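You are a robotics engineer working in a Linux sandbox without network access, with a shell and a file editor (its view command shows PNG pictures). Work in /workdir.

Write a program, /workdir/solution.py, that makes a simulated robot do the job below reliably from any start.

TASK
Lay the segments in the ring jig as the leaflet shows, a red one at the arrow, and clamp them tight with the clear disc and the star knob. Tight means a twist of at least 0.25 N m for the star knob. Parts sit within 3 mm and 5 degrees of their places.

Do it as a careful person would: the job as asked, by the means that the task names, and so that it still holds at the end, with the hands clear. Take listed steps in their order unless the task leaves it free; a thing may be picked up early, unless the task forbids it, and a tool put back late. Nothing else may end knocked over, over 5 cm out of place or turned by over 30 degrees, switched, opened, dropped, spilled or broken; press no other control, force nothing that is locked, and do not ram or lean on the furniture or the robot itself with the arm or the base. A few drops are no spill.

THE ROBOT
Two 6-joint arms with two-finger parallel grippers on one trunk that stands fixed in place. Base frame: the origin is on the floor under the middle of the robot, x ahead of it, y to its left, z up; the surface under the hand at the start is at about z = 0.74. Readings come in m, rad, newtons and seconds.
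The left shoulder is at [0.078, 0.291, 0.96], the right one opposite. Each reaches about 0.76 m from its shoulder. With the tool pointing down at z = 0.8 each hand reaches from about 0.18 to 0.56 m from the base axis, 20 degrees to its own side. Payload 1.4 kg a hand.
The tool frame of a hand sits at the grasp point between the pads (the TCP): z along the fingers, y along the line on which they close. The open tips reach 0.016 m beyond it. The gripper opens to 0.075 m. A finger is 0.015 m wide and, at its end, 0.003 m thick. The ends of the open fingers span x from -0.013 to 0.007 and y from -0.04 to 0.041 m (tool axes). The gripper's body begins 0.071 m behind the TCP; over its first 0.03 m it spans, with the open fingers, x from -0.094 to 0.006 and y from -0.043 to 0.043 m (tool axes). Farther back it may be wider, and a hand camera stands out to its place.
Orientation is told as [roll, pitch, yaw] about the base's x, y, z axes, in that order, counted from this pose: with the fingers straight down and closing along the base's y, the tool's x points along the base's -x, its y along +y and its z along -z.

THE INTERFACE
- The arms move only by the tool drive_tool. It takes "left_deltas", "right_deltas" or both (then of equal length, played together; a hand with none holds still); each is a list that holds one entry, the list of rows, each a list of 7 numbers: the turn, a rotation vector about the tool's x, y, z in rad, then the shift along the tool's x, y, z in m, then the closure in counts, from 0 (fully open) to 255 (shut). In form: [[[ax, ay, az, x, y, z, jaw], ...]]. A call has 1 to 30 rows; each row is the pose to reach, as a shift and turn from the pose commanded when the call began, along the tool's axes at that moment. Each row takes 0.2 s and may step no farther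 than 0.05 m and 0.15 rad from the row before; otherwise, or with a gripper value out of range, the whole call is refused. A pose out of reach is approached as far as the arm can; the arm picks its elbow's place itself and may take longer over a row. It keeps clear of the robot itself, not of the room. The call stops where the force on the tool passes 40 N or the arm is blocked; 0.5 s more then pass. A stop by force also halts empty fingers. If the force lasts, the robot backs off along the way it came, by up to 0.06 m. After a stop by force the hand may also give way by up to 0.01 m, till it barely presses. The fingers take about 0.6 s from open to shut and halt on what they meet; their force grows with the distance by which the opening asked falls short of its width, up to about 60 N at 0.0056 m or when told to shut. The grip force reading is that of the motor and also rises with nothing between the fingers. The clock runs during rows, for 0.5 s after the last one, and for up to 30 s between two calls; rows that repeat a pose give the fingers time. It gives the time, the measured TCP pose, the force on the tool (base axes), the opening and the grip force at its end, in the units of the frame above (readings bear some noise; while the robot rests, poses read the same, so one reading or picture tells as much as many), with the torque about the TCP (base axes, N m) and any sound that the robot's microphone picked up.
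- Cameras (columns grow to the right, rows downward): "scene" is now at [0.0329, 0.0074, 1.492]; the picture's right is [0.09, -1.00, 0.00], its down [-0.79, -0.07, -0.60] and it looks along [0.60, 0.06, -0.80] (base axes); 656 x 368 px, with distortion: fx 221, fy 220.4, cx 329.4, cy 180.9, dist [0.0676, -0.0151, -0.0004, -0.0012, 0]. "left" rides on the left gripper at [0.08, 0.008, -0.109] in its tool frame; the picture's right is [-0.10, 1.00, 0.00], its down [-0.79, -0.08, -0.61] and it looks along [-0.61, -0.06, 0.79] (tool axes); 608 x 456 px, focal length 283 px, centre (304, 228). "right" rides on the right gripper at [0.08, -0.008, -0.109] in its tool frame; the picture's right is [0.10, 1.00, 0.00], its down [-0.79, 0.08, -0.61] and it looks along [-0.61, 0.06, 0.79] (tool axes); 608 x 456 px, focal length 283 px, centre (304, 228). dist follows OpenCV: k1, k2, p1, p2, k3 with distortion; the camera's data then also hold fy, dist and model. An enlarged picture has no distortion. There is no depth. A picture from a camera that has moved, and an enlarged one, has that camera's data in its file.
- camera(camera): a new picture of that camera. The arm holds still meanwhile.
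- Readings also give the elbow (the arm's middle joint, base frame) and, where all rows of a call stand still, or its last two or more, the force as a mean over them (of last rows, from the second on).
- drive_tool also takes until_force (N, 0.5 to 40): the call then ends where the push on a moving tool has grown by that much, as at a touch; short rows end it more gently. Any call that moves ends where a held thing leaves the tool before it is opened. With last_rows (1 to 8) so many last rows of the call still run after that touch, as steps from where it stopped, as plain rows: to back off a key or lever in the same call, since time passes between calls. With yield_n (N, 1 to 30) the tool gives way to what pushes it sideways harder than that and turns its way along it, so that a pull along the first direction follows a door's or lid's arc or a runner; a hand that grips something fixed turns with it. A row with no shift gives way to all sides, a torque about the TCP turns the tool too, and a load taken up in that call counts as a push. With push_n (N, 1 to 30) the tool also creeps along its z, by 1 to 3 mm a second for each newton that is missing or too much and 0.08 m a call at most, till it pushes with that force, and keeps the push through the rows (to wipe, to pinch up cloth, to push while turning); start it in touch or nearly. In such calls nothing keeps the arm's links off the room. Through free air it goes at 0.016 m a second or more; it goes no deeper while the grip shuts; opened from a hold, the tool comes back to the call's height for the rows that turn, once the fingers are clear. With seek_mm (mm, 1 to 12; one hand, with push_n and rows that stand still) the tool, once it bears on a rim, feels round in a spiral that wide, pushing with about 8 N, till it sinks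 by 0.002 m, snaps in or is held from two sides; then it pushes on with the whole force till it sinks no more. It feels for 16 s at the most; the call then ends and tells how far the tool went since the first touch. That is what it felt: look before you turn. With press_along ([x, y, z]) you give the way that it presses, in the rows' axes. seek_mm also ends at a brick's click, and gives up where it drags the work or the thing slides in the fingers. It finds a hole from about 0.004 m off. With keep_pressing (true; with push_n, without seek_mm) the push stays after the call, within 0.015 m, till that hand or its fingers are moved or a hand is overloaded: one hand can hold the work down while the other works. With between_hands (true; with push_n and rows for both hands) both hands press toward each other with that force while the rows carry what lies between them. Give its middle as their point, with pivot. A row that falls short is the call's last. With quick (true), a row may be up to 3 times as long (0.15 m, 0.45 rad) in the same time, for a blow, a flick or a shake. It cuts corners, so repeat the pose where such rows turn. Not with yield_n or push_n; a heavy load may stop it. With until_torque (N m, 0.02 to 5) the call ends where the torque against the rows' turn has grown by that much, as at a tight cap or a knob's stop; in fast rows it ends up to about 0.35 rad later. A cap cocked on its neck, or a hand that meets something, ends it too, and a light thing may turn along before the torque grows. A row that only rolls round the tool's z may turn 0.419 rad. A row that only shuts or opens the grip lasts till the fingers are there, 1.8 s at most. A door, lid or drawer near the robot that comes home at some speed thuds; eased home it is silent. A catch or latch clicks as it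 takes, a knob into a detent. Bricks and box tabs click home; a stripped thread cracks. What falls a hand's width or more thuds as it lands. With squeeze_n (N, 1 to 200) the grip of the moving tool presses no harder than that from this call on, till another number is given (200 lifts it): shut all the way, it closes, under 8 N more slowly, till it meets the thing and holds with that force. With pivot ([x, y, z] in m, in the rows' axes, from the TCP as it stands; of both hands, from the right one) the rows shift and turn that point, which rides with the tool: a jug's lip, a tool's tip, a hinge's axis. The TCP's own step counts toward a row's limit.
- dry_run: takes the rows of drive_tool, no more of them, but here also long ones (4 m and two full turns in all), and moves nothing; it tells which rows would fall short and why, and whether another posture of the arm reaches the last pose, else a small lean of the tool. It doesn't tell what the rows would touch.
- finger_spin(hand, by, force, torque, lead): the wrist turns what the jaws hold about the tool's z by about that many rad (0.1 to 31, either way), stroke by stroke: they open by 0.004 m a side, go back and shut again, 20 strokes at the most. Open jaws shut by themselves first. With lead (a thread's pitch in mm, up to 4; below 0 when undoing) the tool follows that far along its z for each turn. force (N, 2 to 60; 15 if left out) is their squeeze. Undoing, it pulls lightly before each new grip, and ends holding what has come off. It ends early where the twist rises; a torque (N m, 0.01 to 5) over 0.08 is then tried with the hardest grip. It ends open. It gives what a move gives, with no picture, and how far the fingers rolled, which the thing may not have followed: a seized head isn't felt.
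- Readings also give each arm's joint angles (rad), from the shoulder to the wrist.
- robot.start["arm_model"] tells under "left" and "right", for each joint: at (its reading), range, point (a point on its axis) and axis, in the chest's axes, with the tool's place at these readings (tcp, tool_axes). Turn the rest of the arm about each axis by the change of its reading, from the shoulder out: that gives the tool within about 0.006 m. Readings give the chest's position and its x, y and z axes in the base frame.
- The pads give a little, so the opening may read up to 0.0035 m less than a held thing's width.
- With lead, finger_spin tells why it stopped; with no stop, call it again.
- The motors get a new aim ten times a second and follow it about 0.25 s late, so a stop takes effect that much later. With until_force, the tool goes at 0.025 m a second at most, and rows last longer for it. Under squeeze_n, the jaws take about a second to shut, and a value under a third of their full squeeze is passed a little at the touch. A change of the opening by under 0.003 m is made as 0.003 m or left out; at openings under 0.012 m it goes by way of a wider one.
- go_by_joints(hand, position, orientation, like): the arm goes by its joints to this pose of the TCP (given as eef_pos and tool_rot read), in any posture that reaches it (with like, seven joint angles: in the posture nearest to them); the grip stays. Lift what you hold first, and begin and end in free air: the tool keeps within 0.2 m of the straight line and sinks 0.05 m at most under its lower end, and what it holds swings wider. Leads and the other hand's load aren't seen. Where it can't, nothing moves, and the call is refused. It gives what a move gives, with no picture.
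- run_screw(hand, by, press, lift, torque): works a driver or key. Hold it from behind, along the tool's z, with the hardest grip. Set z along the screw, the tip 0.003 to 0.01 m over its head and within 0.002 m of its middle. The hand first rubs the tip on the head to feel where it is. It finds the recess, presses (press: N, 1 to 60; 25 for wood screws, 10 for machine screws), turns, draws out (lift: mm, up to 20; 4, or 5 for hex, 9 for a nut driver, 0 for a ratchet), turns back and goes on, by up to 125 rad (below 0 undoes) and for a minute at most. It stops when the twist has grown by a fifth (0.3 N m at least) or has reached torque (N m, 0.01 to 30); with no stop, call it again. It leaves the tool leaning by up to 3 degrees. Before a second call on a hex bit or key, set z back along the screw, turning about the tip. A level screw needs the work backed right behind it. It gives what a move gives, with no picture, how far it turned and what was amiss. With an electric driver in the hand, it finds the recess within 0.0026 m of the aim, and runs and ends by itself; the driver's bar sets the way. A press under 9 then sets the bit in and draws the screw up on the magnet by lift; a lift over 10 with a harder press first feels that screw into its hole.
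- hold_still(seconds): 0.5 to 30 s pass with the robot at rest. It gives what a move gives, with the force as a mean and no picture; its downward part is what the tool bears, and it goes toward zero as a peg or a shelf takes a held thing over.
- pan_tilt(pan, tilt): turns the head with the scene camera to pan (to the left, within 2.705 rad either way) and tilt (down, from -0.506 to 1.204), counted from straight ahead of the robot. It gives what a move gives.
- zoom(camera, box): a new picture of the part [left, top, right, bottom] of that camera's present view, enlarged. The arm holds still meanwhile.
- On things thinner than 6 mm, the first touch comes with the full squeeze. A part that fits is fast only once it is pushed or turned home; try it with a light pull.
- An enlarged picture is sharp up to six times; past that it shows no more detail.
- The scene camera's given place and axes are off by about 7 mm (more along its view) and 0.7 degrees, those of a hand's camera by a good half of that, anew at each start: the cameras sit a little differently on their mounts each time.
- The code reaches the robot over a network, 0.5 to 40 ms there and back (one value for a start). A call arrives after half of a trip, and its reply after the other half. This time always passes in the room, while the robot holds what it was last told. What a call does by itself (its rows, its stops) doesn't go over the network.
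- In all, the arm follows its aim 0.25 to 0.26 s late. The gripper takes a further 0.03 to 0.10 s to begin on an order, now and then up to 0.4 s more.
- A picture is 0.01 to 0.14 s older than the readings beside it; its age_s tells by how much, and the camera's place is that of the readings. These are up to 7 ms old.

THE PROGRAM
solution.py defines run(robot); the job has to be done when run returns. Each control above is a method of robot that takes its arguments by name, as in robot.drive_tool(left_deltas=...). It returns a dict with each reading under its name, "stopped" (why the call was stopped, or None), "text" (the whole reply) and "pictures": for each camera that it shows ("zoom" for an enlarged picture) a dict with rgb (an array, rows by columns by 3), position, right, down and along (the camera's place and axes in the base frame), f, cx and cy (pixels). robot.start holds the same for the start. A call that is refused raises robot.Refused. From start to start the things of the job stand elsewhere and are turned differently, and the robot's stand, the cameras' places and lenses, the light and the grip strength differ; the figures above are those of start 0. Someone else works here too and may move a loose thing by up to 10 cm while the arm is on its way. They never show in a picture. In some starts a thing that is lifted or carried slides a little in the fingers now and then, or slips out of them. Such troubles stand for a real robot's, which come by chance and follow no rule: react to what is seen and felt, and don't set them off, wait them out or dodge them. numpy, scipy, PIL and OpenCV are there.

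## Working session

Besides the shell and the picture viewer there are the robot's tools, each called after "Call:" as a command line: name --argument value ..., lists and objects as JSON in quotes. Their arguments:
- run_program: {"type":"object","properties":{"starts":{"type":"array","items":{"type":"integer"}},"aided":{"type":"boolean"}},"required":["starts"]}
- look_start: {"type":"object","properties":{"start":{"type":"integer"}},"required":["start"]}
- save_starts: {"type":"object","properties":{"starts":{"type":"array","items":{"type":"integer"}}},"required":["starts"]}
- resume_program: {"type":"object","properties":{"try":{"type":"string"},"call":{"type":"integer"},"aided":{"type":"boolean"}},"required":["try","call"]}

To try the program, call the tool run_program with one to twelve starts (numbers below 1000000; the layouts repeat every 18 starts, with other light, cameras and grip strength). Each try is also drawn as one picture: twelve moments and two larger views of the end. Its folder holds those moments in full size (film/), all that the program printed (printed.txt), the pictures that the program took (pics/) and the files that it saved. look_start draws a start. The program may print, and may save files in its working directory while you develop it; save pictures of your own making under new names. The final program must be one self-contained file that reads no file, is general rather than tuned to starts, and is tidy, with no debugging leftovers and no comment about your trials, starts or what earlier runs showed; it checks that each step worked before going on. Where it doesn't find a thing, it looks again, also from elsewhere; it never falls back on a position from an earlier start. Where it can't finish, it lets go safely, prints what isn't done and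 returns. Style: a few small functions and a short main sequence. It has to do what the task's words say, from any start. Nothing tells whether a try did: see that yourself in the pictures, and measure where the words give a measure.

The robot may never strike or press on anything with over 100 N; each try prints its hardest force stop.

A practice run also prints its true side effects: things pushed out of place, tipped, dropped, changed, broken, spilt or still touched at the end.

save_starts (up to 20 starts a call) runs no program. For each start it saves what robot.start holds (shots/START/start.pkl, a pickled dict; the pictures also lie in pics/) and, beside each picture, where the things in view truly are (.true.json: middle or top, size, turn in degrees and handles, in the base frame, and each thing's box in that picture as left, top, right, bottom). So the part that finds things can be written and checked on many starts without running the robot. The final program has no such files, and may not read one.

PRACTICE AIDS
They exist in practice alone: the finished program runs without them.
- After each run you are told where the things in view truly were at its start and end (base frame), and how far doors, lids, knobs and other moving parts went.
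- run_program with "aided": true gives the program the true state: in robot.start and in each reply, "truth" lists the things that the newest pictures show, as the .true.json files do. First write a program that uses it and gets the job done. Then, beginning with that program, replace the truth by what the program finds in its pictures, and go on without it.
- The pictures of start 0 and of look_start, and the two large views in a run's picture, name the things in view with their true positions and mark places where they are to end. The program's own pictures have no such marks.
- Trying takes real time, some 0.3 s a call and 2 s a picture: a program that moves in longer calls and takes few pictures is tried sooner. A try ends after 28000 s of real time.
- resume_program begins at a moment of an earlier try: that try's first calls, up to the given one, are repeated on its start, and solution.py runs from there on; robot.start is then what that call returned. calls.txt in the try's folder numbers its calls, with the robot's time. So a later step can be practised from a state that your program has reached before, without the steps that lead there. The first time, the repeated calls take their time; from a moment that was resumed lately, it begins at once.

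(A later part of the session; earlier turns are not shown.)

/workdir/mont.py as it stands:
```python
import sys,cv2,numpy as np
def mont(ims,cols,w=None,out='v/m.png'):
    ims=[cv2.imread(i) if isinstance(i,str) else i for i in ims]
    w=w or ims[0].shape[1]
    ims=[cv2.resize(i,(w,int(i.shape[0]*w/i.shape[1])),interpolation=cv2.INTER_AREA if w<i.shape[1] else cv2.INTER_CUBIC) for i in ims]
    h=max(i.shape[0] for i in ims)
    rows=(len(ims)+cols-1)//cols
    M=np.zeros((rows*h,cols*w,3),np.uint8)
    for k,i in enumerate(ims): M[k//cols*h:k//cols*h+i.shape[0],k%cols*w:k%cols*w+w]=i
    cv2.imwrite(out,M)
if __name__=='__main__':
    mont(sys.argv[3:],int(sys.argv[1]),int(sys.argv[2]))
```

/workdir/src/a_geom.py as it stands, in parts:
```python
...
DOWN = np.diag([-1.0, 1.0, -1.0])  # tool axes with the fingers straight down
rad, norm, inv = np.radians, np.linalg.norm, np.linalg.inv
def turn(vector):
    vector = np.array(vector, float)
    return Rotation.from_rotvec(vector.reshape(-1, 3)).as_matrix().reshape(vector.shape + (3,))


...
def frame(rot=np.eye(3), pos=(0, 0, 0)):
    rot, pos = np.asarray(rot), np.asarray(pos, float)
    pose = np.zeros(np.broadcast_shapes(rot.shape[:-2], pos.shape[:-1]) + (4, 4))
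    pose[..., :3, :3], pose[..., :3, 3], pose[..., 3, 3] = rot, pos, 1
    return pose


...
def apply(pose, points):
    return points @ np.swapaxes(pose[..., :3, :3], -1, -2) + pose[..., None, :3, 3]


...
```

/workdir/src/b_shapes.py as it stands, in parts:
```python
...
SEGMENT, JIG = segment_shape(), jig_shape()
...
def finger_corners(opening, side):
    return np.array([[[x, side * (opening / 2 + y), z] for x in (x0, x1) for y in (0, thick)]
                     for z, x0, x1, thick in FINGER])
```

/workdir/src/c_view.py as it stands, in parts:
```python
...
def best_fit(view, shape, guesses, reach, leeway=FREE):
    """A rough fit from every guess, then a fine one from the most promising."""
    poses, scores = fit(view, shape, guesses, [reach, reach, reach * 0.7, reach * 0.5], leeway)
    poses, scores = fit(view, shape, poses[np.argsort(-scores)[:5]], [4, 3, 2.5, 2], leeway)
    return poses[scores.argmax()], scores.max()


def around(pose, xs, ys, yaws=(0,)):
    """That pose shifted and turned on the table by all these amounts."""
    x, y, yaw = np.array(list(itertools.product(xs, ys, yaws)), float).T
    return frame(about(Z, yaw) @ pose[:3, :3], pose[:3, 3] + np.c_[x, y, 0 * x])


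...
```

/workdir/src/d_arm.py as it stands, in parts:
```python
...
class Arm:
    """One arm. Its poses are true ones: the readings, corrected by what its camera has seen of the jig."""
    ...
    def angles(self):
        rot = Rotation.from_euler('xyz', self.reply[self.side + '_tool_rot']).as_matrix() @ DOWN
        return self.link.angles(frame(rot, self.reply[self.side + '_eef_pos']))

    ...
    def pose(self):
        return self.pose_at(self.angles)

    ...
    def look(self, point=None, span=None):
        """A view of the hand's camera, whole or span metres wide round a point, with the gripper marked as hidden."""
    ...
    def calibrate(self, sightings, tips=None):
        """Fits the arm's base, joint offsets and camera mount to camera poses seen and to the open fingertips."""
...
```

Call:
run_program --starts '[1,14,6,12]' --aided true

```text
start 1: the program ran to its end; ended at 129 s after 104 calls; force stops 0; side effects: none; picture: runs/009_start1/film.png
truly, at the start (base frame, m): ring jig middle [0.48, -0.24, 0.775], turned -90.0 degrees; red wood segment middle [0.49, -0.012, 0.768], turned -96.0 degrees; pale wood segment middle [0.363, 0.1, 0.755], turned 106.0 degrees; dark wood segment middle [0.617, 0.038, 0.754], turned 83.0 degrees; pale wood segment middle [0.366, -0.054, 0.75], turned -8.0 degrees; red wood segment middle [0.424, 0.052, 0.768], turned -93.0 degrees; pale wood segment middle [0.583, -0.019, 0.768], turned 18.0 degrees; dark wood segment middle [0.471, 0.173, 0.754], turned -158.0 degrees; pale wood segment middle [0.511, -0.074, 0.768], turned -1.0 degrees; red wood segment middle [0.582, -0.079, 0.768], turned -170.0 degrees; pale wood segment middle [0.49, 0.052, 0.768], turned -93.0 degrees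; dark wood segment middle [0.424, -0.012, 0.768], turned -96.0 degrees; pale wood segment middle [0.576, 0.16, 0.763], turned 45.0 degrees; press disc middle [0.456, -0.584, 0.769], turned -132.0 degrees; star knob middle [0.487, -0.432, 0.769], turned -180.0 degrees; segment board middle [0.49, 0.02, 0.749], turned -90.0 degrees
truly, at the end (base frame, m): ring jig middle [0.48, -0.24, 0.775], turned -90.0 degrees; red wood segment middle [0.49, -0.012, 0.768], turned -96.0 degrees; pale wood segment middle [0.363, 0.1, 0.755], turned 106.0 degrees; dark wood segment middle [0.617, 0.038, 0.754], turned 83.0 degrees; pale wood segment middle [0.366, -0.054, 0.75], turned -8.0 degrees; red wood segment middle [0.424, 0.052, 0.768], turned -93.0 degrees; pale wood segment middle [0.583, -0.019, 0.768], turned 18.0 degrees; dark wood segment middle [0.471, 0.173, 0.754], turned -158.0 degrees; pale wood segment middle [0.511, -0.074, 0.768], turned -1.0 degrees; red wood segment middle [0.582, -0.079, 0.768], turned -170.0 degrees; pale wood segment middle [0.49, 0.052, 0.768], turned -93.0 degrees; dark wood segment middle [0.424, -0.012, 0.768], turned -96.0 degrees; pale wood segment middle [0.576, 0.16, 0.763], turned 45.0 degrees; press disc middle [0.456, -0.584, 0.769], turned -132.0 degrees; star knob middle [0.487, -0.432, 0.769], turned -180.0 degrees; press board middle [0.501, -0.534, 0.753], turned -92.0 degrees
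scene 0.7277441915683606 [ 0.00548067 -0.0053739   0.0008124 ] [ 0.00065703 -0.00545054 -0.01260752]
cal left 0.63 [-0.0015 -0.0036 -0.0023]
cal left 0.57 [0.0033 0.0023 0.0006]
cal left 0.62 [-0.0005  0.0003  0.0012]
cal left 0.59 [0.004  0.0029 0.0029]
cal left 0.57 [ 0.0015  0.0013 -0.0003]
cal left 0.64 [-0.0016  0.0002 -0.0006]
cal left 0.65 [-0.001   0.0003 -0.0005]
cal left 0.64 [ 0.0007  0.0041 -0.0012]
cal 1.35 [-0.2 -0.1  0.6 -0.8] [ 0.008 -0.004  0.022 -0.024  0.017 -0.018] [0.0024 0.0145 0.0028] [ 0.0806  0.0084 -0.1077]
time 24.067622423171997
cal right 0.64 [0.002  0.006  0.0049]
cal right 0.67 [-0.0051  0.0023 -0.004 ]
cal right 0.59 [ 0.0014  0.0002 -0.0013]
cal right 0.62 [0.0004 0.0017 0.0017]
cal right 0.61 [0.003  0.0016 0.0015]
cal right 0.68 [ 0.0003 -0.0007 -0.0003]
cal right 0.68 [ 0.0004 -0.0001  0.0005]
cal right 0.62 [-0.0001  0.0012  0.001 ]
cal 1.28 [ 0.5  0.1 -0.  -1.4] [-0.002 -0.007  0.027  0.004  0.027 -0.024] [0.0042 0.007  0.0074] [ 0.0838 -0.0084 -0.1072]
time 25.794489860534668

start 14: the program ran to its end; ended at 136 s after 103 calls; force stops 0; side effects: none; picture: runs/009_start14/film.png
truly, at the start (base frame, m): ring jig middle [0.48, -0.24, 0.775], turned -90.0 degrees; red wood segment middle [0.483, -0.014, 0.768], turned -98.0 degrees; pale wood segment middle [0.422, 0.116, 0.768], turned -88.0 degrees; dark wood segment middle [0.551, 0.047, 0.768], turned -92.0 degrees; pale wood segment middle [0.359, -0.105, 0.754], turned -80.0 degrees; red wood segment middle [0.365, 0.081, 0.754], turned -104.0 degrees; pale wood segment middle [0.624, -0.038, 0.758], turned -107.0 degrees; dark wood segment middle [0.512, 0.122, 0.768], turned 72.0 degrees; pale wood segment middle [0.463, -0.079,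 0.768], turned 76.0 degrees; red wood segment middle [0.546, -0.081, 0.768], turned -85.0 degrees; pale wood segment middle [0.486, 0.05, 0.768], turned -95.0 degrees; dark wood segment middle [0.437, 0.003, 0.768], turned 96.0 degrees; pale wood segment middle [0.578, 0.163, 0.755], turned -107.0 degrees; press disc middle [0.495, -0.544, 0.769], turned -89.0 degrees; star knob middle [0.415, -0.387, 0.769], turned 61.0 degrees; segment board middle [0.484, 0.018, 0.749], turned -92.0 degrees
truly, at the end (base frame, m): ring jig middle [0.48, -0.24, 0.775], turned -90.0 degrees; red wood segment middle [0.483, -0.014, 0.768], turned -98.0 degrees; pale wood segment middle [0.422, 0.116, 0.768], turned -88.0 degrees; dark wood segment middle [0.551, 0.047, 0.768], turned -92.0 degrees; pale wood segment middle [0.359, -0.105, 0.754], turned -80.0 degrees; red wood segment middle [0.365, 0.081, 0.754], turned -104.0 degrees; pale wood segment middle [0.624, -0.038, 0.758], turned -107.0 degrees; dark wood segment middle [0.512, 0.122, 0.768], turned 72.0 degrees; pale wood segment middle [0.463, -0.079, 0.768], turned 76.0 degrees; red wood segment middle [0.546, -0.081, 0.768], turned -85.0 degrees; pale wood segment middle [0.486, 0.05, 0.768], turned -95.0 degrees; dark wood segment middle [0.437, 0.003, 0.768], turned 96.0 degrees; pale wood segment middle [0.578, 0.163, 0.755], turned -107.0 degrees; press disc middle [0.495, -0.544, 0.769], turned -89.0 degrees; star knob middle [0.415, -0.387, 0.769], turned 61.0 degrees; press board middle [0.495, -0.504, 0.753], turned -89.0 degrees
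scene 0.7140389780615126 [-0.00173359 -0.00167201  0.00557094] [ 0.00033065 -0.00443094  0.00172549]
cal left 0.59 [-0.0035 -0.0111  0.0041]
cal left 0.53 [ 0.0053  0.0027 -0.0015]
cal left 0.54 [-0.0003  0.0006  0.0025]
cal left 0.53 [0.0044 0.0024 0.004 ]
cal left 0.53 [ 0.0003  0.0003 -0.0001]
cal left 0.59 [-0.0012 -0.0002 -0.0007]
cal left 0.59 [-0.0009  0.0001 -0.0003]
cal left 0.58 [0.0028 0.001  0.0005]
cal 1.68 [-0.4 -0.5  0.3 -0.2] [ 0.007  0.003  0.014  0.018  0.005 -0.045] [0.0091 0.0158 0.0043] [ 0.0818  0.0033 -0.1097]
time 24.505635261535645
cal right 0.69 [0.0031 0.0118 0.0066]
cal right 0.68 [-0.0049 -0.0025 -0.0074]
cal right 0.61 [ 0.0017 -0.     -0.002 ]
cal right 0.67 [0.0002 0.0011 0.0017]
cal right 0.58 [0.0043 0.0017 0.0023]
cal right 0.69 [-0.0007 -0.0001  0.    ]
cal right 0.72 [-0.0002  0.0002 -0.0002]
cal right 0.66 [-0.0005  0.0011  0.0012]
cal 1.34 [ 1.8 -0.2 -1.2 -0.4] [ 0.014 -0.014  0.021  0.001  0.039 -0.047] [-0.0029  0.0025  0.0066] [ 0.0868 -0.0044 -0.1067]
time 26.857258319854736

start 6: the program ran to its end; ended at 135 s after 102 calls; force stops 0; side effects: none; picture: runs/009_start6/film.png
truly, at the start (base frame, m): ring jig middle [0.464, -0.203, 0.775], turned 88.0 degrees; red wood segment middle [0.497, 0.035, 0.768], turned -99.0 degrees; pale wood segment middle [0.414, 0.182, 0.768], turned 27.0 degrees; dark wood segment middle [0.629, 0.107, 0.754], turned 88.0 degrees; pale wood segment middle [0.348, -0.048, 0.75], turned -8.0 degrees; red wood segment middle [0.376, 0.148, 0.755], turned 63.0 degrees; pale wood segment middle [0.591, 0.03, 0.768], turned -173.0 degrees; dark wood segment middle [0.503, 0.163, 0.768], turned -89.0 degrees; pale wood segment middle [0.494, -0.029, 0.768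], turned -93.0 degrees; red wood segment middle [0.56, -0.032, 0.768], turned -86.0 degrees; pale wood segment middle [0.5, 0.099, 0.768], turned -96.0 degrees; dark wood segment middle [0.418, 0.044, 0.768], turned -18.0 degrees; pale wood segment middle [0.563, 0.233, 0.754], turned 162.0 degrees; press disc middle [0.52, -0.504, 0.769], turned -166.0 degrees; star knob middle [0.408, -0.351, 0.769], turned -5.0 degrees; segment board middle [0.498, 0.067, 0.749], turned -93.0 degrees
truly, at the end (base frame, m): ring jig middle [0.464, -0.203, 0.775], turned 88.0 degrees; red wood segment middle [0.497, 0.035, 0.768], turned -99.0 degrees; pale wood segment middle [0.414, 0.183, 0.768], turned 28.0 degrees; dark wood segment middle [0.629, 0.107, 0.754], turned 88.0 degrees; pale wood segment middle [0.348, -0.048, 0.75], turned -8.0 degrees; red wood segment middle [0.371, 0.177, 0.755], turned 46.0 degrees; pale wood segment middle [0.591, 0.03, 0.768], turned -173.0 degrees; dark wood segment middle [0.503, 0.163, 0.768], turned -89.0 degrees; pale wood segment middle [0.494, -0.029, 0.768], turned -93.0 degrees; red wood segment middle [0.56, -0.032, 0.768], turned -86.0 degrees; pale wood segment middle [0.5, 0.099, 0.768], turned -96.0 degrees; dark wood segment middle [0.425, 0.06, 0.768], turned -36.0 degrees; pale wood segment middle [0.563, 0.233, 0.754], turned 162.0 degrees; press disc middle [0.52, -0.504, 0.769], turned -166.0 degrees; star knob middle [0.408, -0.351, 0.769], turned -5.0 degrees; press board middle [0.494, -0.458, 0.753], turned -90.0 degrees
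scene 0.706379915313011 [ 0.00166028  0.00536222 -0.0063295 ] [0.00555191 0.00622203 0.01555994]
cal left 0.5 [-0.0068 -0.0186  0.0088]
cal left 0.56 [0.0015 0.0011 0.0022]
cal left 0.47 [-0.0019 -0.001  -0.0025]
cal left 0.49 [-0.0012  0.0021 -0.0003]
cal left 0.5 [0.0033 0.0016 0.0016]
cal left 0.51 [0.0023 0.0005 0.0003]
cal left 0.57 [0.0006 0.0007 0.0021]
cal left 0.51 [0.0009 0.0014 0.0001]
cal 1.68 [-0.6 -0.1  0.8 -0.2] [-0.01  -0.017  0.02   0.021 -0.03   0.057] [0.0073 0.0137 0.0001] [ 0.0779  0.0097 -0.1056]
time 24.746609687805176
cal right 0.49 [ 0.0004 -0.0011 -0.005 ]
cal right 0.53 [0.0039 0.0038 0.0052]
cal right 0.46 [-0.0021 -0.0036 -0.0046]
cal right 0.46 [-0.0083  0.002  -0.005 ]
cal right 0.53 [ 0.0044 -0.001   0.0016]
cal right 0.51 [ 0.0052 -0.0016  0.0046]
cal right 0.48 [0.0025 0.001  0.0012]
cal right 0.52 [-0.0039  0.0009  0.0012]
cal 2.92 [-1.   0.3  1.7 -0.3] [-0.005 -0.011  0.017 -0.043 -0.014 -0.004] [-0.0161 -0.0034  0.0107] [ 0.0771 -0.0057 -0.1066]
time 24.903138875961304

start 12: the program ran to its end; ended at 119 s after 102 calls; force stops 0; side effects: none; picture: runs/009_start12/film.png
truly, at the start (base frame, m): ring jig middle [0.512, -0.231, 0.775], turned 0.0 degrees; red wood segment middle [0.505, 0.025, 0.768], turned -100.0 degrees; pale wood segment middle [0.504, 0.215, 0.754], turned 137.0 degrees; dark wood segment middle [0.633, 0.056, 0.754], turned 66.0 degrees; pale wood segment middle [0.348, -0.056, 0.75], turned -141.0 degrees; red wood segment middle [0.361, 0.108, 0.75], turned -156.0 degrees; pale wood segment middle [0.6, 0.013, 0.768], turned -164.0 degrees; dark wood segment middle [0.54, 0.154, 0.768], turned -68.0 degrees; pale wood segment middle [0.49, -0.052, 0.768], turned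 -29.0 degrees; red wood segment middle [0.593, -0.063, 0.768], turned -53.0 degrees; pale wood segment middle [0.545, 0.091, 0.768], turned 161.0 degrees; dark wood segment middle [0.439, 0.03, 0.768], turned -100.0 degrees; pale wood segment middle [0.607, 0.15, 0.768], turned -33.0 degrees; press disc middle [0.48, -0.556, 0.769], turned -20.0 degrees; star knob middle [0.455, -0.42, 0.769], turned -89.0 degrees; segment board middle [0.508, 0.057, 0.749], turned -94.0 degrees
truly, at the end (base frame, m): ring jig middle [0.512, -0.231, 0.775], turned 0.0 degrees; red wood segment middle [0.505, 0.025, 0.768], turned -100.0 degrees; pale wood segment middle [0.504, 0.215, 0.754], turned 137.0 degrees; dark wood segment middle [0.633, 0.056, 0.754], turned 66.0 degrees; pale wood segment middle [0.348, -0.056, 0.75], turned -141.0 degrees; red wood segment middle [0.361, 0.108, 0.75], turned -156.0 degrees; pale wood segment middle [0.6, 0.013, 0.768], turned -164.0 degrees; dark wood segment middle [0.54, 0.154, 0.768], turned -68.0 degrees; pale wood segment middle [0.49, -0.052, 0.768], turned -29.0 degrees; red wood segment middle [0.593, -0.063, 0.768], turned -53.0 degrees; pale wood segment middle [0.545, 0.091, 0.768], turned 161.0 degrees; dark wood segment middle [0.439, 0.03, 0.768], turned -100.0 degrees; pale wood segment middle [0.607, 0.15, 0.768], turned -33.0 degrees; press disc middle [0.48, -0.556, 0.769], turned -20.0 degrees; star knob middle [0.455, -0.42, 0.769], turned -89.0 degrees; press board middle [0.496, -0.515, 0.753], turned -89.0 degrees
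scene 0.7235646464200474 [-0.00722221 -0.00387715  0.00119438] [-0.00601621  0.00662522  0.00192735]
cal left 0.64 [-0.0052 -0.0051  0.01  ]
cal left 0.66 [0.004  0.0048 0.0007]
cal left 0.62 [-0.003  -0.0028  0.0022]
cal left 0.62 [0.0029 0.003  0.0022]
cal left 0.63 [0.0033 0.0024 0.0005]
cal left 0.64 [ 0.002   0.0016 -0.0006]
cal left 0.68 [-0.0007 -0.0002  0.0004]
cal left 0.66 [ 0.0001 -0.0006  0.0008]
cal 1.68 [  0.2  -0.8 -12.8   4.2] [ 0.003 -0.016  0.022  0.003  0.001  0.003] [-0.0068  0.005   0.0078] [ 0.0723  0.0051 -0.0963]
time 23.824315071105957
cal right 0.67 [ 0.0009  0.0013 -0.0146]
cal right 0.69 [-0.0009 -0.0105  0.0081]
cal right 0.65 [ 0.0039 -0.0022  0.0015]
cal right 0.75 [-0.0007 -0.0001 -0.0001]
cal right 0.68 [ 0.0018 -0.0002  0.0013]
cal right 0.71 [ 0.0002 -0.0022 -0.0004]
cal right 0.72 [ 0.0012  0.0016 -0.0005]
cal right 0.66 [0.0008 0.0021 0.0009]
cal 1.17 [ 1.   0.  -0.3 -0.3] [-0.004  0.001  0.013 -0.037 -0.027 -0.01 ] [-0.0034 -0.004   0.0061] [ 0.0826 -0.0084 -0.1133]
time 25.007142543792725
```

View /workdir/runs/009_start6/film.png

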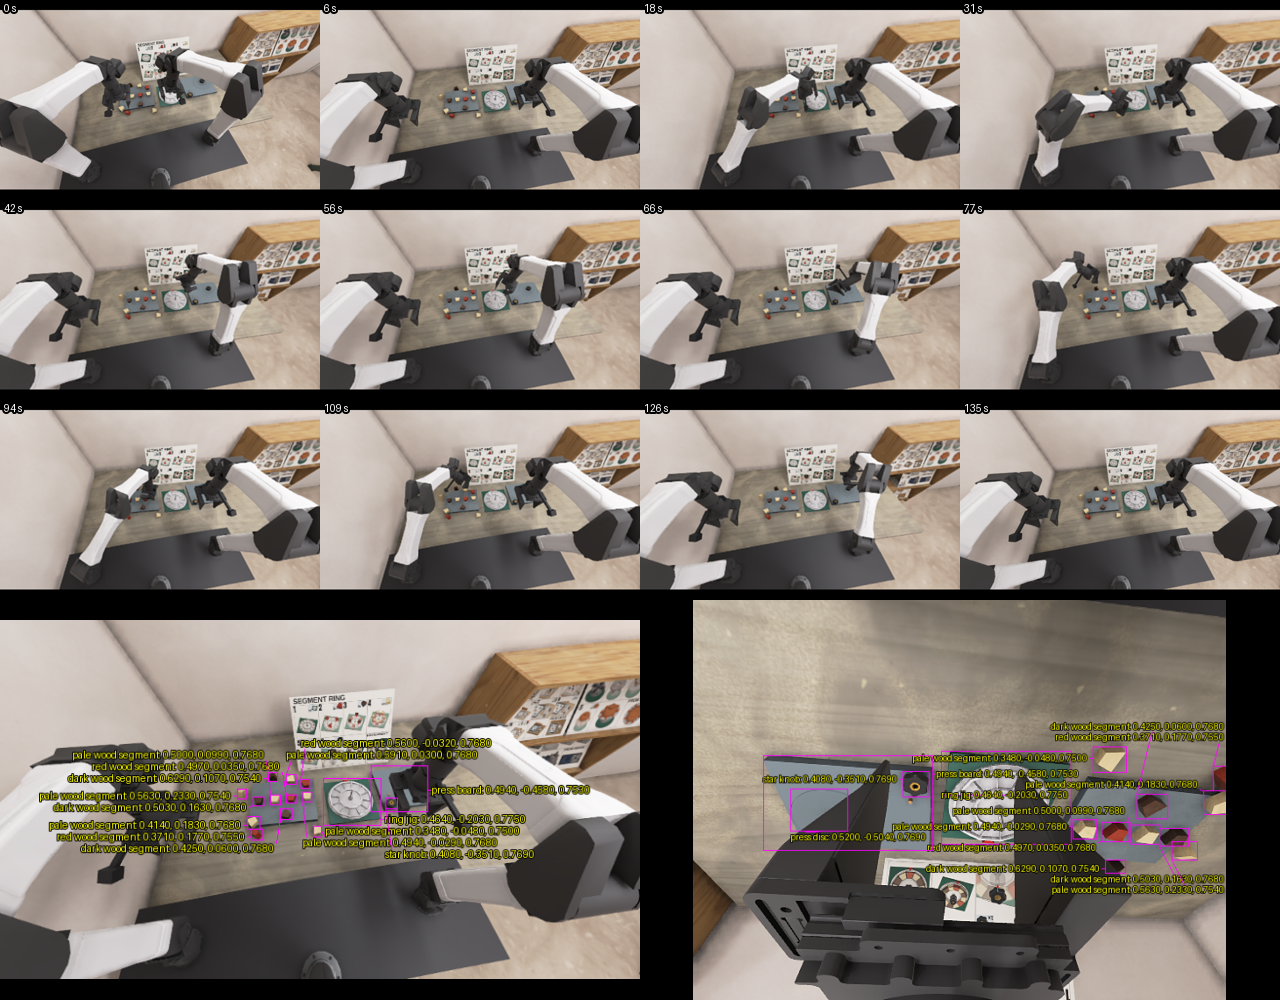

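```bash
cd /workdir; ls runs/009_start6 runs/009_start6/pics | head -80; cat runs/009_start6/calls.txt | cut -c1-150 | sed -n 55,104p
```

```text
runs/009_start6:
calls.txt
data.pkl
film
film.png
log.pkl
pics
printed.txt
solution.py

runs/009_start6/pics:
000_left.json
000_left.png
000_right.json
000_right.png
000_scene.json
000_scene.png
007_scene.json
007_scene.png
008_zoom.json
008_zoom.png
009_zoom.json
009_zoom.png
010_zoom.json
010_zoom.png
011_zoom.json
011_zoom.png
014_left.json
014_left.png
018_left.json
018_left.png
021_left.json
021_left.png
025_left.json
025_left.png
028_left.json
028_left.png
032_left.json
032_left.png
035_left.json
035_left.png
039_left.json
039_left.png
046_right.json
046_right.png
049_right.json
049_right.png
053_right.json
053_right.png
056_right.json
056_right.png
060_right.json
060_right.png
063_right.json
063_right.png
067_right.json
067_right.png
071_right.json
071_right.png
077_zoom.json
077_zoom.png
082_zoom.json
082_zoom.png
087_zoom.json
087_zoom.png
092_zoom.json
092_zoom.png
097_zoom.json
097_zoom.png
102_zoom.json
102_zoom.png
109_zoom.json
109_zoom.png
114_zoom.json
114_zoom.png
118_zoom.json
118_zoom.png
55 61.4 s drive_tool
56 62.5 s hold_still
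57 62.5 s camera
58 65.5 s drive_tool
59 66.5 s hold_still
60 66.5 s camera
61 70.9 s drive_tool
62 71.6 s go_by_joints
63 74.8 s drive_tool
64 75.8 s hold_still
65 75.8 s zoom
66 76.8 s drive_tool
67 79.3 s drive_tool
68 80.3 s hold_still
69 80.3 s zoom
70 81.3 s drive_tool
71 86.2 s drive_tool
72 87.2 s hold_still
73 87.3 s zoom
74 88.2 s drive_tool
75 93.8 s drive_tool
76 94.9 s hold_still
77 94.9 s zoom
78 95.8 s drive_tool
79 102.0 s drive_tool
80 103.0 s hold_still
81 103.0 s zoom
82 104.0 s drive_tool
83 108.9 s drive_tool
84 109.9 s hold_still
85 109.9 s zoom
86 110.9 s drive_tool
87 113.8 s drive_tool
88 114.6 s go_by_joints
89 119.3 s drive_tool
90 120.3 s hold_still
91 120.3 s zoom
92 121.3 s drive_tool
93 125.0 s drive_tool
94 126.0 s hold_still
95 126.0 s zoom
96 127.0 s drive_tool
97 130.1 s drive_tool
98 131.2 s hold_still
99 131.2 s zoom
100 132.1 s drive_tool
101 133.8 s drive_tool
102 134.6 s go_by_joints
```

```bash
cd /workdir; cat src/a_geom.py src/b_shapes.py src/c_view.py src/d_arm.py src/e_cal.py > lib.py; cat > t13.py <<'E'
from lib import *
import pickle
log=pickle.load(open('runs/009_start6/log.pkl','rb'))
class R: start=log[0][2]
arm=Arm(R,'left')
prev=None
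for i,(n,k,r) in enumerate(log):
    if 'left_eef_pos' in r: 
        if n=='drive_tool' and 'left_deltas' in k:
            rows=np.array(k['left_deltas'][0]); P=arm.pose@frame(turn(rows[:,:3]),rows[:,3:6])
            pts=np.array([finger_corners(.075,s) for s in(-1,1)]).reshape(-1,3)
            W=apply(P,pts); j=np.unravel_index(W[...,2].argmin(),W.shape[:2])
            print(i,len(rows),W[j].round(3),r['stopped'],np.round(r['left_ft_force'],0))
        arm.reply=r
    if 'truth' in r:
        for t in r['truth']:
            if 'wood' in t['name'] and t['centre'][0]<.43 and t['centre'][1]>0: print('    ',i,n,t['name'],t['centre']) if n!='drive_tool' and i>55 and n!='hold_still' else 0
E
python3 t13.py | tail -50
```

```text
     60 camera dark wood segment [0.425, 0.06, 0.768]
     62 go_by_joints pale wood segment [0.414, 0.183, 0.768]
     62 go_by_joints red wood segment [0.371, 0.177, 0.755]
     62 go_by_joints dark wood segment [0.425, 0.06, 0.768]
63 13 [0.656 0.124 0.798] None [2. 0. 1.]
     65 zoom pale wood segment [0.414, 0.183, 0.768]
     65 zoom red wood segment [0.371, 0.177, 0.755]
     65 zoom dark wood segment [0.425, 0.06, 0.768]
66 2 [0.662 0.128 0.848] None [-0. -1. -2.]
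67 10 [0.4   0.156 0.793] None [ 0. -0.  1.]
     69 zoom pale wood segment [0.414, 0.183, 0.768]
     69 zoom red wood segment [0.371, 0.177, 0.755]
     69 zoom dark wood segment [0.425, 0.06, 0.768]
70 2 [0.332 0.14  0.84 ] None [ 1.  1. -1.]
71 22 [0.516 0.244 0.792] None [3. 0. 0.]
     73 zoom pale wood segment [0.414, 0.183, 0.768]
     73 zoom red wood segment [0.371, 0.177, 0.755]
     73 zoom dark wood segment [0.425, 0.06, 0.768]
74 2 [0.529 0.242 0.839] None [-3. -0. -1.]
75 25 [0.456 0.049 0.821] None [ 4. -3. -1.]
     77 zoom pale wood segment [0.414, 0.183, 0.768]
     77 zoom red wood segment [0.371, 0.177, 0.755]
     77 zoom dark wood segment [0.425, 0.06, 0.768]
78 2 [0.531 0.028 0.84 ] None [-3.  2. -1.]
79 28 [0.382 0.169 0.809] None [-1.  0.  1.]
     81 zoom pale wood segment [0.414, 0.183, 0.768]
     81 zoom red wood segment [0.371, 0.177, 0.755]
     81 zoom dark wood segment [0.425, 0.06, 0.768]
82 2 [0.379 0.178 0.854] None [-1. -1. -2.]
83 22 [0.616 0.047 0.807] None [2. 0. 1.]
     85 zoom pale wood segment [0.414, 0.183, 0.768]
     85 zoom red wood segment [0.371, 0.177, 0.755]
     85 zoom dark wood segment [0.425, 0.06, 0.768]
86 2 [0.626 0.048 0.859] None [ 1. -1. -1.]
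87 12 [0.605 0.083 0.883] None [ 1. -0.  0.]
     88 go_by_joints pale wood segment [0.414, 0.183, 0.768]
     88 go_by_joints red wood segment [0.371, 0.177, 0.755]
     88 go_by_joints dark wood segment [0.425, 0.06, 0.768]
     91 zoom pale wood segment [0.414, 0.183, 0.768]
     91 zoom red wood segment [0.371, 0.177, 0.755]
     91 zoom dark wood segment [0.425, 0.06, 0.768]
     95 zoom pale wood segment [0.414, 0.183, 0.768]
     95 zoom red wood segment [0.371, 0.177, 0.755]
     95 zoom dark wood segment [0.425, 0.06, 0.768]
     99 zoom pale wood segment [0.414, 0.183, 0.768]
     99 zoom red wood segment [0.371, 0.177, 0.755]
     99 zoom dark wood segment [0.425, 0.06, 0.768]
     102 go_by_joints pale wood segment [0.414, 0.183, 0.768]
     102 go_by_joints red wood segment [0.371, 0.177, 0.755]
     102 go_by_joints dark wood segment [0.425, 0.06, 0.768]
```

```bash
cd /workdir; python3 - <<'E'
import pickle
log=pickle.load(open('runs/009_start6/log.pkl','rb'))
last={}
for i,(n,k,r) in enumerate(log):
    if 'truth' in r:
        s=[(t['name'][:4],t['centre'],t['yaw']) for t in r['truth'] if 'wood' in t['name'] and t['centre'][0]<.43 and t['centre'][1]>0]
        if s!=last: print(i,n,r.get('t'),s, r.get('left_eef_pos'), r.get('right_eef_pos'))
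        last=s
E
python3 mont.py 4 400 runs/009_start6/pics/0{46,49,53,56,60,63,67,71}_right.png
```

```text
0 start 0.0 [('pale', [0.414, 0.182, 0.768], 27.0), ('red ', [0.376, 0.148, 0.755], 63.0), ('dark', [0.418, 0.044, 0.768], -18.0)] [0.3072, 0.1287, 0.9742] [0.3008, -0.1458, 0.9733]
35 drive_tool 36.6 [('pale', [0.414, 0.183, 0.768], 28.0), ('red ', [0.371, 0.177, 0.755], 46.0), ('dark', [0.425, 0.06, 0.768], -36.0)] [0.2461, 0.3177, 0.8704] [0.252, -0.2996, 0.989]
```

View /workdir/v/m.png

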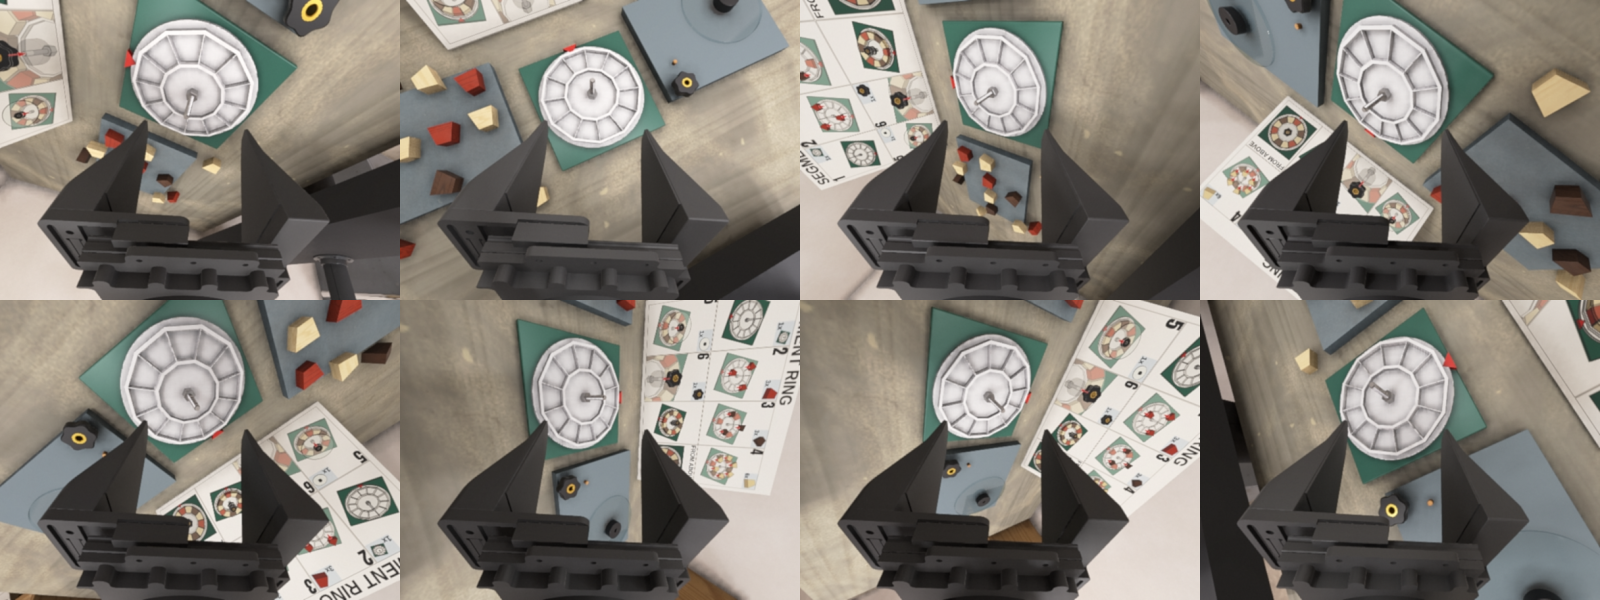

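```bash
cd /workdir; cat > t13.py <<'E'
from lib import *
import pickle
np.set_printoptions(precision=3,suppress=True,linewidth=170)
log=pickle.load(open('runs/009_start6/log.pkl','rb'))
class R: start=log[0][2]
arm=Arm(R,'left')
print(arm.link.low,arm.link.high)
aim=arm.link.pose(arm.angles)
for i,(n,k,r) in enumerate(log[:38]):
    if 'left_eef_pos' in r: 
        arm.reply=r
        if n=='drive_tool' and 'left_deltas' in k:
            rows=np.array(k['left_deltas'][0]); P=aim@frame(turn(rows[:,:3]),rows[:,3:6]); aim=P[-1]
            print(i,len(rows),'aim',arm.link.angles(aim),'got',arm.angles,r['stopped'],np.round(r['left_ft_force'],0), P[:,2,3].min().round(3))
            if i>=31: print(r['text'][:700]); print(P[:,:3,3].T)
        if n=='go_by_joints' and k['hand']=='left': aim=frame(DOWN,k['position'])
E
python3 t13.py | tail -70
```

```text
[-3.019 -1.536 -0.205 -1.296 -1.536 -2.059] [2.583 2.059 2.814 1.776 1.536 2.059]
1 6 aim [ 0.003 -0.16   1.69   1.616 -0.005  0.008] got [-0.004 -0.15   1.682  1.605 -0.003 -0.004] None [ 2. -1.  0.] 0.98
11 16 aim [-1.032  0.778  0.814  1.078 -0.25  -1.851] got [-1.029  0.751  0.844  1.081 -0.237 -1.838] None [-1.  4. -0.] 0.93
14 6 aim [-0.548  0.764  1.073  0.83   0.651 -1.58 ] got [-0.548  0.766  1.051  0.852  0.638 -1.581] None [ 0. -1.  2.] 0.913
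17 4 aim [-0.802  0.406  1.668  0.284  0.17  -1.56 ] got [-0.796  0.427  1.656  0.294  0.18  -1.567] None [ 2. -2. -0.] 0.916
20 6 aim [-0.831  0.863  0.813  0.966  0.104 -0.849] got [-0.825  0.856  0.81   0.964  0.118 -0.855] None [-3.  3. -1.] 0.884
23 10 aim [-1.034  0.939  0.683  1.066 -0.25   0.257] got [-1.029  0.927  0.687  1.061 -0.237  0.249] None [-1.  1. -2.] 0.87
26 8 aim [-0.736  1.032  0.499  1.254  0.384  1.466] got [-0.738  1.017  0.514  1.236  0.375  1.455] None [ 2. -2.  0.] 0.871
29 9 aim [-1.285  1.009  0.604  1.264 -0.75   1.628] got [-1.033  1.025  0.578  1.245 -0.22   1.544] None [ 1. -4.  1.] 0.87
32 4 aim [-1.116  0.467  1.602  0.365 -0.409  1.66 ] got [-0.88   0.596  1.579  0.339  0.033  1.392] None [ 0. -2. -2.] 0.919
t: 30.5
left_eef_pos: [0.4147, -0.0701, 0.8352]
left_tool_rot: [0.616, -0.131, -2.325]
left_ft_force: [0.4, -2.0, -1.9]
left_wrist_torque: [0.04, 0.03, -0.04]
left_grip_width: 0.0752
left_gripper_force: 0.1
left_joint angles: [0.88, 0.595, 0.0, 1.819, 0.101, 1.538, -1.393]
left_elbow: [0.1669, 0.1701, 1.1791]
right_eef_pos: [0.2519, -0.2992, 0.9889]
right_tool_rot: [0.0, -0.01, 0.002]
right_ft_force: [0.0, -0.6, 0.2]
right_wrist_torque: [0.01, -0.03, 0.0]
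right_grip_width: 0.0752
right_gripper_force: 0.1
right_joint angles: [0.003, -0.147, 0.0, 1.925, 1.354, 1.571, 0.002]
right_elbow: [0.041, -0.2999, 1.221]
left joints allow a turn about the tool's z of: [0.524, -3.491]
chest position: [-0.
[[ 0.364  0.372  0.375  0.375]
 [-0.166 -0.15  -0.128 -0.102]
 [ 0.926  0.922  0.92   0.919]]
35 21 aim [ 0.003 -0.16   1.69   1.616 -0.005 -0.008] got [0.241 0.417 1.75  1.465 0.196 0.123] None [ 1.  0. -0.] 0.92
t: 36.6
left_eef_pos: [0.2461, 0.3177, 0.8704]
left_tool_rot: [-0.258, 0.463, 0.107]
left_ft_force: [1.2, 0.1, -0.4]
left_wrist_torque: [-0.01, -0.03, 0.01]
left_grip_width: 0.0752
left_gripper_force: 0.1
left_joint angles: [-0.241, 0.417, 0.0, 1.99, 1.225, 1.374, -0.122]
left_elbow: [0.183, 0.3302, 1.201]
right_eef_pos: [0.252, -0.2996, 0.989]
right_tool_rot: [0.0, -0.01, 0.0]
right_ft_force: [-1.0, 0.5, 0.5]
right_wrist_torque: [0.0, -0.02, 0.0]
right_grip_width: 0.0752
right_gripper_force: 0.0
right_joint angles: [0.002, -0.147, 0.0, 1.923, 1.354, 1.571, 0.002]
right_elbow: [0.041, -0.2999, 1.221]
left joints allow a turn about the tool's z of: [1.92, -2.269]
chest position: [-0.0, -0.000
[[ 0.388  0.399  0.408  0.414  0.418  0.419  0.418  0.415  0.41   0.403  0.393  0.383  0.37   0.357  0.342  0.327  0.311  0.295  0.278  0.261  0.245]
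 [-0.076 -0.05  -0.023  0.004  0.031  0.057  0.083  0.108  0.133  0.156  0.178  0.198  0.217  0.234  0.249  0.262  0.274  0.283  0.291  0.297  0.301]
 [ 0.92   0.921  0.922  0.923  0.925  0.926  0.928  0.931  0.933  0.936  0.939  0.943  0.947  0.951  0.956  0.961  0.966  0.972  0.978  0.984  0.991]]
```

```bash
cd /workdir; python3 - <<'E'
import pickle
log=pickle.load(open('runs/009_start6/log.pkl','rb'))
r=log[29][2]
print({k:v for k,v in r.items() if k not in('truth','text','pictures')})
print(r['text'][-900:])
print('----'); print(log[26][2]['text'][-500:])
for s in (1,14,12,6):
  log=pickle.load(open(f'runs/009_start{s}/log.pkl','rb'))
  keys={}
  for i,(n,k,r) in enumerate(log):
    for kk in r: keys.setdefault(kk,[]).append(i)
  print(s,{k:(v if len(v)<6 else len(v)) for k,v in keys.items() if len(v)<60})
E
```

```text
{'stopped': None, 't': 28.0, 'left_eef_pos': [0.4159, -0.1424, 0.8719], 'left_tool_rot': [0.306, 0.202, -2.513], 'left_ft_force': [1.4, -4.4, 0.9], 'left_wrist_torque': [-0.02, -0.01, -0.01], 'left_grip_width': 0.0752, 'left_gripper_force': 0.0, 'left_joint angles': [1.033, 1.028, 0.0, 0.812, 1.011, 1.791, -1.543], 'left_elbow': [0.1859, 0.0889, 1.097], 'left hand out of reach, approached as far as the arm can': 'row 6 (row 6: the arm would meet the other arm; short by 0.02 m and 0.157 rad)', 'right_eef_pos': [0.2519, -0.2995, 0.9888], 'right_tool_rot': [0.0, -0.009, 0.0], 'right_ft_force': [-0.1, 0.9, -0.3], 'right_wrist_torque': [0.01, -0.04, 0.0], 'right_grip_width': 0.0752, 'right_gripper_force': 0.1, 'right_joint angles': [0.002, -0.147, 0.0, 1.925, 1.354, 1.571, 0.002], 'right_elbow': [0.041, -0.2999, 1.221], "left joints allow a turn about the tool's z of": [0.349, -0.524], 'chest position': [-0.0, -0.0001, 0.9602], 'chest axes': [[1.0, 0.0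, 0.0], [0.0, 1.0, 0.0], [0.0, 0.0, 1.0]], 'head pan, tilt': [-0.152, 0.998]}
_tool_rot: [0.306, 0.202, -2.513]
left_ft_force: [1.4, -4.4, 0.9]
left_wrist_torque: [-0.02, -0.01, -0.01]
left_grip_width: 0.0752
left_gripper_force: 0.0
left_joint angles: [1.033, 1.028, 0.0, 0.812, 1.011, 1.791, -1.543]
left_elbow: [0.1859, 0.0889, 1.097]
left hand out of reach, approached as far as the arm can: row 6 (row 6: the arm would meet the other arm; short by 0.02 m and 0.157 rad)
right_eef_pos: [0.2519, -0.2995, 0.9888]
right_tool_rot: [0.0, -0.009, 0.0]
right_ft_force: [-0.1, 0.9, -0.3]
right_wrist_torque: [0.01, -0.04, 0.0]
right_grip_width: 0.0752
right_gripper_force: 0.1
right_joint angles: [0.002, -0.147, 0.0, 1.925, 1.354, 1.571, 0.002]
right_elbow: [0.041, -0.2999, 1.221]
left joints allow a turn about the tool's z of: [0.349, -0.524]
chest position: [-0.0, -0.0001, 0.9602]
chest axes: [[1.0, 0.0, 0.0], [0.0, 1.0, 0.0], [0.0, 0.0, 1.0]]
head pan, tilt: [-0.152, 0.998]
----
_eef_pos: [0.2519, -0.2994, 0.9887]
right_tool_rot: [0.0, -0.009, 0.0]
right_ft_force: [0.1, -0.1, -0.5]
right_wrist_torque: [0.0, -0.01, -0.03]
right_grip_width: 0.0752
right_gripper_force: 0.1
right_joint angles: [0.002, -0.147, 0.0, 1.925, 1.354, 1.571, 0.002]
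right_elbow: [0.041, -0.2999, 1.221]
left joints allow a turn about the tool's z of: [0.524, -0.349]
chest position: [-0.0, -0.0001, 0.9602]
chest axes: [[1.0, 0.0, 0.0], [0.0, 1.0, 0.0], [0.0, 0.0, 1.0]]
head pan, tilt: [-0.152, 0.998]
1 {'arm_model': [0], "left joints allow a turn about the tool's z of": 21, "right joints allow a turn about the tool's z of": 21, 'taken': 17, '5.90 times; it has an f, cx and cy of its own': [7], '1.91 times; it has an f, cx and cy of its own': [8], '2.96 times; it has an f, cx and cy of its own': [9], '3.59 times; it has an f, cx and cy of its own': [10], 'left_mean force': 25, 'right_mean force': 25, 'left hand out of reach, approached as far as the arm can': [26, 29, 32, 35], '2.71 times; it has an f, cx and cy of its own': [65], '2.19 times; it has an f, cx and cy of its own': [69], '2.78 times; it has an f, cx and cy of its own': [73, 81], '2.49 times; it has an f, cx and cy of its own': [77], '2.76 times; it has an f, cx and cy of its own': [87], '2.79 times; it has an f, cx and cy of its own': [92], '2.10 times; it has an f, cx and cy of its own': [97], '2.12 times; it has an f, cx and cy of its own': [101]}
14 {'arm_model': [0], "left joints allow a turn about the tool's z of": 19, "right joints allow a turn about the tool's z of": 22, 'taken': 17, '6.48 times; it has an f, cx and cy of its own': [7], '2.07 times; it has an f, cx and cy of its own': [8], '3.20 times; it has an f, cx and cy of its own': [9], '3.93 times; it has an f, cx and cy of its own': [10], 'left_mean force': 25, 'right_mean force': 25, 'left hand out of reach, approached as far as the arm can': [26, 29, 32, 35], '2.78 times; it has an f, cx and cy of its own': [65], '2.70 times; it has an f, cx and cy of its own': [69], '2.87 times; it has an f, cx and cy of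 its own': [73, 77, 91], '2.25 times; it has an f, cx and cy of its own': [83], '2.85 times; it has an f, cx and cy of its own': [87], '2.08 times; it has an f, cx and cy of its own': [96], '2.10 times; it has an f, cx and cy of its own': [100]}
12 {'arm_model': [0], "left joints allow a turn about the tool's z of": 23, "right joints allow a turn about the tool's z of": 17, 'taken': 17, '6.60 times; it has an f, cx and cy of its own': [7], '2.08 times; it has an f, cx and cy of its own': [8, 73], '3.22 times; it has an f, cx and cy of its own': [9], '3.93 times; it has an f, cx and cy of its own': [10], 'left_mean force': 25, 'right_mean force': 25, '2.56 times; it has an f, cx and cy of its own': [65], '2.59 times; it has an f, cx and cy of its own': [69], '2.47 times; it has an f, cx and cy of its own': [77], '2.03 times; it has an f, cx and cy of its own': [81], '2.52 times; it has an f, cx and cy of its own': [85], '2.87 times; it has an f, cx and cy of its own': [91], '2.16 times; it has an f, cx and cy of its own': [95], 'right hand out of reach, approached as far as the arm can': [96], '2.04 times; it has an f, cx and cy of its own': [99]}
6 {'arm_model': [0], "left joints allow a turn about the tool's z of": 23, "right joints allow a turn about the tool's z of": 17, 'taken': 17, '7.25 times; it has an f, cx and cy of its own': [7], '2.38 times; it has an f, cx and cy of its own': [8], '3.66 times; it has an f, cx and cy of its own': [9], '4.49 times; it has an f, cx and cy of its own': [10], 'left_mean force': 25, 'right_mean force': 25, 'left hand out of reach, approached as far as the arm can': [29], '2.15 times; it has an f, cx and cy of its own': [65], '2.70 times; it has an f, cx and cy of its own': [69, 77], '2.71 times; it has an f, cx and cy of its own':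 [73], '2.68 times; it has an f, cx and cy of its own': [81], '2.19 times; it has an f, cx and cy of its own': [85], '2.73 times; it has an f, cx and cy of its own': [91], '2.07 times; it has an f, cx and cy of its own': [95], '2.06 times; it has an f, cx and cy of its own': [99]}
```

```bash
cd /workdir; cat > t14.py <<'E'
from lib import *
import pickle
from mont import mont
ims=[]
for s in (12,6,14):
  log=pickle.load(open(f'runs/009_start{s}/log.pkl','rb'))
  for side in('left','right'):
    P=[r['pictures'][side]['rgb'] for n,k,r in log if n=='camera' and k['camera']==side]
    ims.append(np.max(P,axis=0)[150:330,150:470,::-1].copy())
mont(ims,3,520)
E
python3 t14.py
```

```text
(no output)
```

View /workdir/v/m.png

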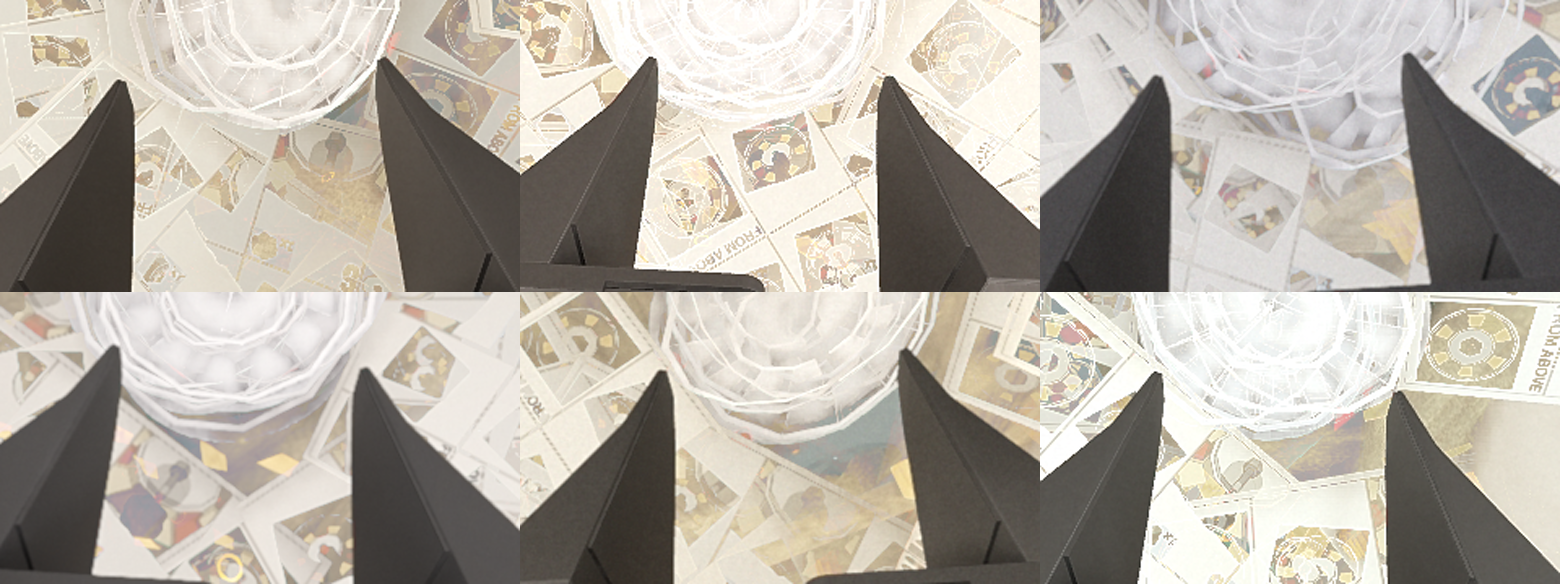

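```bash
cd /workdir; cat > t15.py <<'E'
from lib import *
import pickle
np.set_printoptions(precision=2,suppress=True,linewidth=170)
out={}
for s in (1,14,6,12):
  log=pickle.load(open(f'runs/009_start{s}/log.pkl','rb')); jig=pickle.load(open(f'runs/009_start{s}/data.pkl','rb'))['jig']
  class R: start=log[0][2]
  for side in('left','right'):
    arm=Arm(R,side); S=[];V=[]
    for i,(n,k,r) in enumerate(log):
        if n=='camera' and k['camera']==side:
            class RR:
                hold_still=staticmethod(lambda **k:log[i-1][2]); camera=staticmethod(lambda **k:r)
            arm.robot=RR; v=arm.look(); V.append(v)
            span = np.arange(-4, 5) * 0.008 if len(S) < 3 else np.arange(-1, 2) * 0.006
            seen, score = best_fit(v, JIG, around(jig, span, span), 7, np.array([0.1] * 3 + [0.03] * 3))
            S.append((arm.angles, jig @ inv(seen) @ v.pose)); arm.calibrate(S)
    m=arm.calibrate(S)
    print(s,side,'rot(mrad)',(m[:24].reshape(-1,3)*2).std(0),'pos(mm)',(m[24:].reshape(-1,3)*.6).std(0))
    if s==6 and side=='right': print(np.c_[np.array([a for a,_ in S]),m[:24].reshape(-1,3)*2,m[24:].reshape(-1,3)*.6])
    out[s,side]=(S,[v.rgb for v in V],arm.told_mount,arm.link,jig,V[0].f,V[0].middle)
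pickle.dump(out,open('cal9.pkl','wb'))
E
python3 t15.py
```

```text
1 left rot(mrad) [1.23 1.72 2.13] pos(mm) [1.04 1.18 0.39]
1 right rot(mrad) [2.68 2.23 4.08] pos(mm) [0.5  0.35 0.36]
14 left rot(mrad) [3.44 4.37 2.69] pos(mm) [1.04 0.93 0.62]
14 right rot(mrad) [2.49 2.59 3.96] pos(mm) [0.53 0.42 0.41]
6 left rot(mrad) [4.88 4.49 1.6 ] pos(mm) [0.89 0.89 0.37]
6 right rot(mrad) [8.51 3.76 9.21] pos(mm) [1.07 0.71 0.49]
[[  0.08   0.48   1.28   1.36  -0.26  -1.84 -11.37  -6.27   3.76  -0.73  -1.35   0.27]
 [  0.89   0.12   1.97   0.89   0.77  -1.79   1.15   1.85   2.3    0.09  -0.19  -0.05]
 [  0.43  -0.23   2.11   0.77   0.21  -1.03   9.26  -3.35   7.46   1.6    0.58   0.88]
 [  0.64   0.65   1.18   1.38   0.52   0.31   1.39   6.94  -9.12   0.71  -0.25  -0.53]
 [  0.06   0.42   1.38   1.21  -0.21   0.77   4.16  -0.39  -1.33  -0.39   1.04  -0.19]
 [ -0.16  -0.37   2.44   0.41  -0.46   1.57 -15.98  -0.39 -11.2   -0.49   0.11   0.  ]
 [  0.4   -0.16   2.04   0.79   0.2    1.76 -10.22  -1.27  -6.68   1.24   0.47   0.36]
 [ -0.34   0.81   1.15   1.49  -0.73   1.81   4.52   2.98  18.72  -1.89  -0.69  -0.8 ]]
12 left rot(mrad) [2.29 1.65 1.6 ] pos(mm) [1.13 0.7  0.4 ]
12 right rot(mrad) [1.92 2.12 3.38] pos(mm) [0.73 0.3  0.57]
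```

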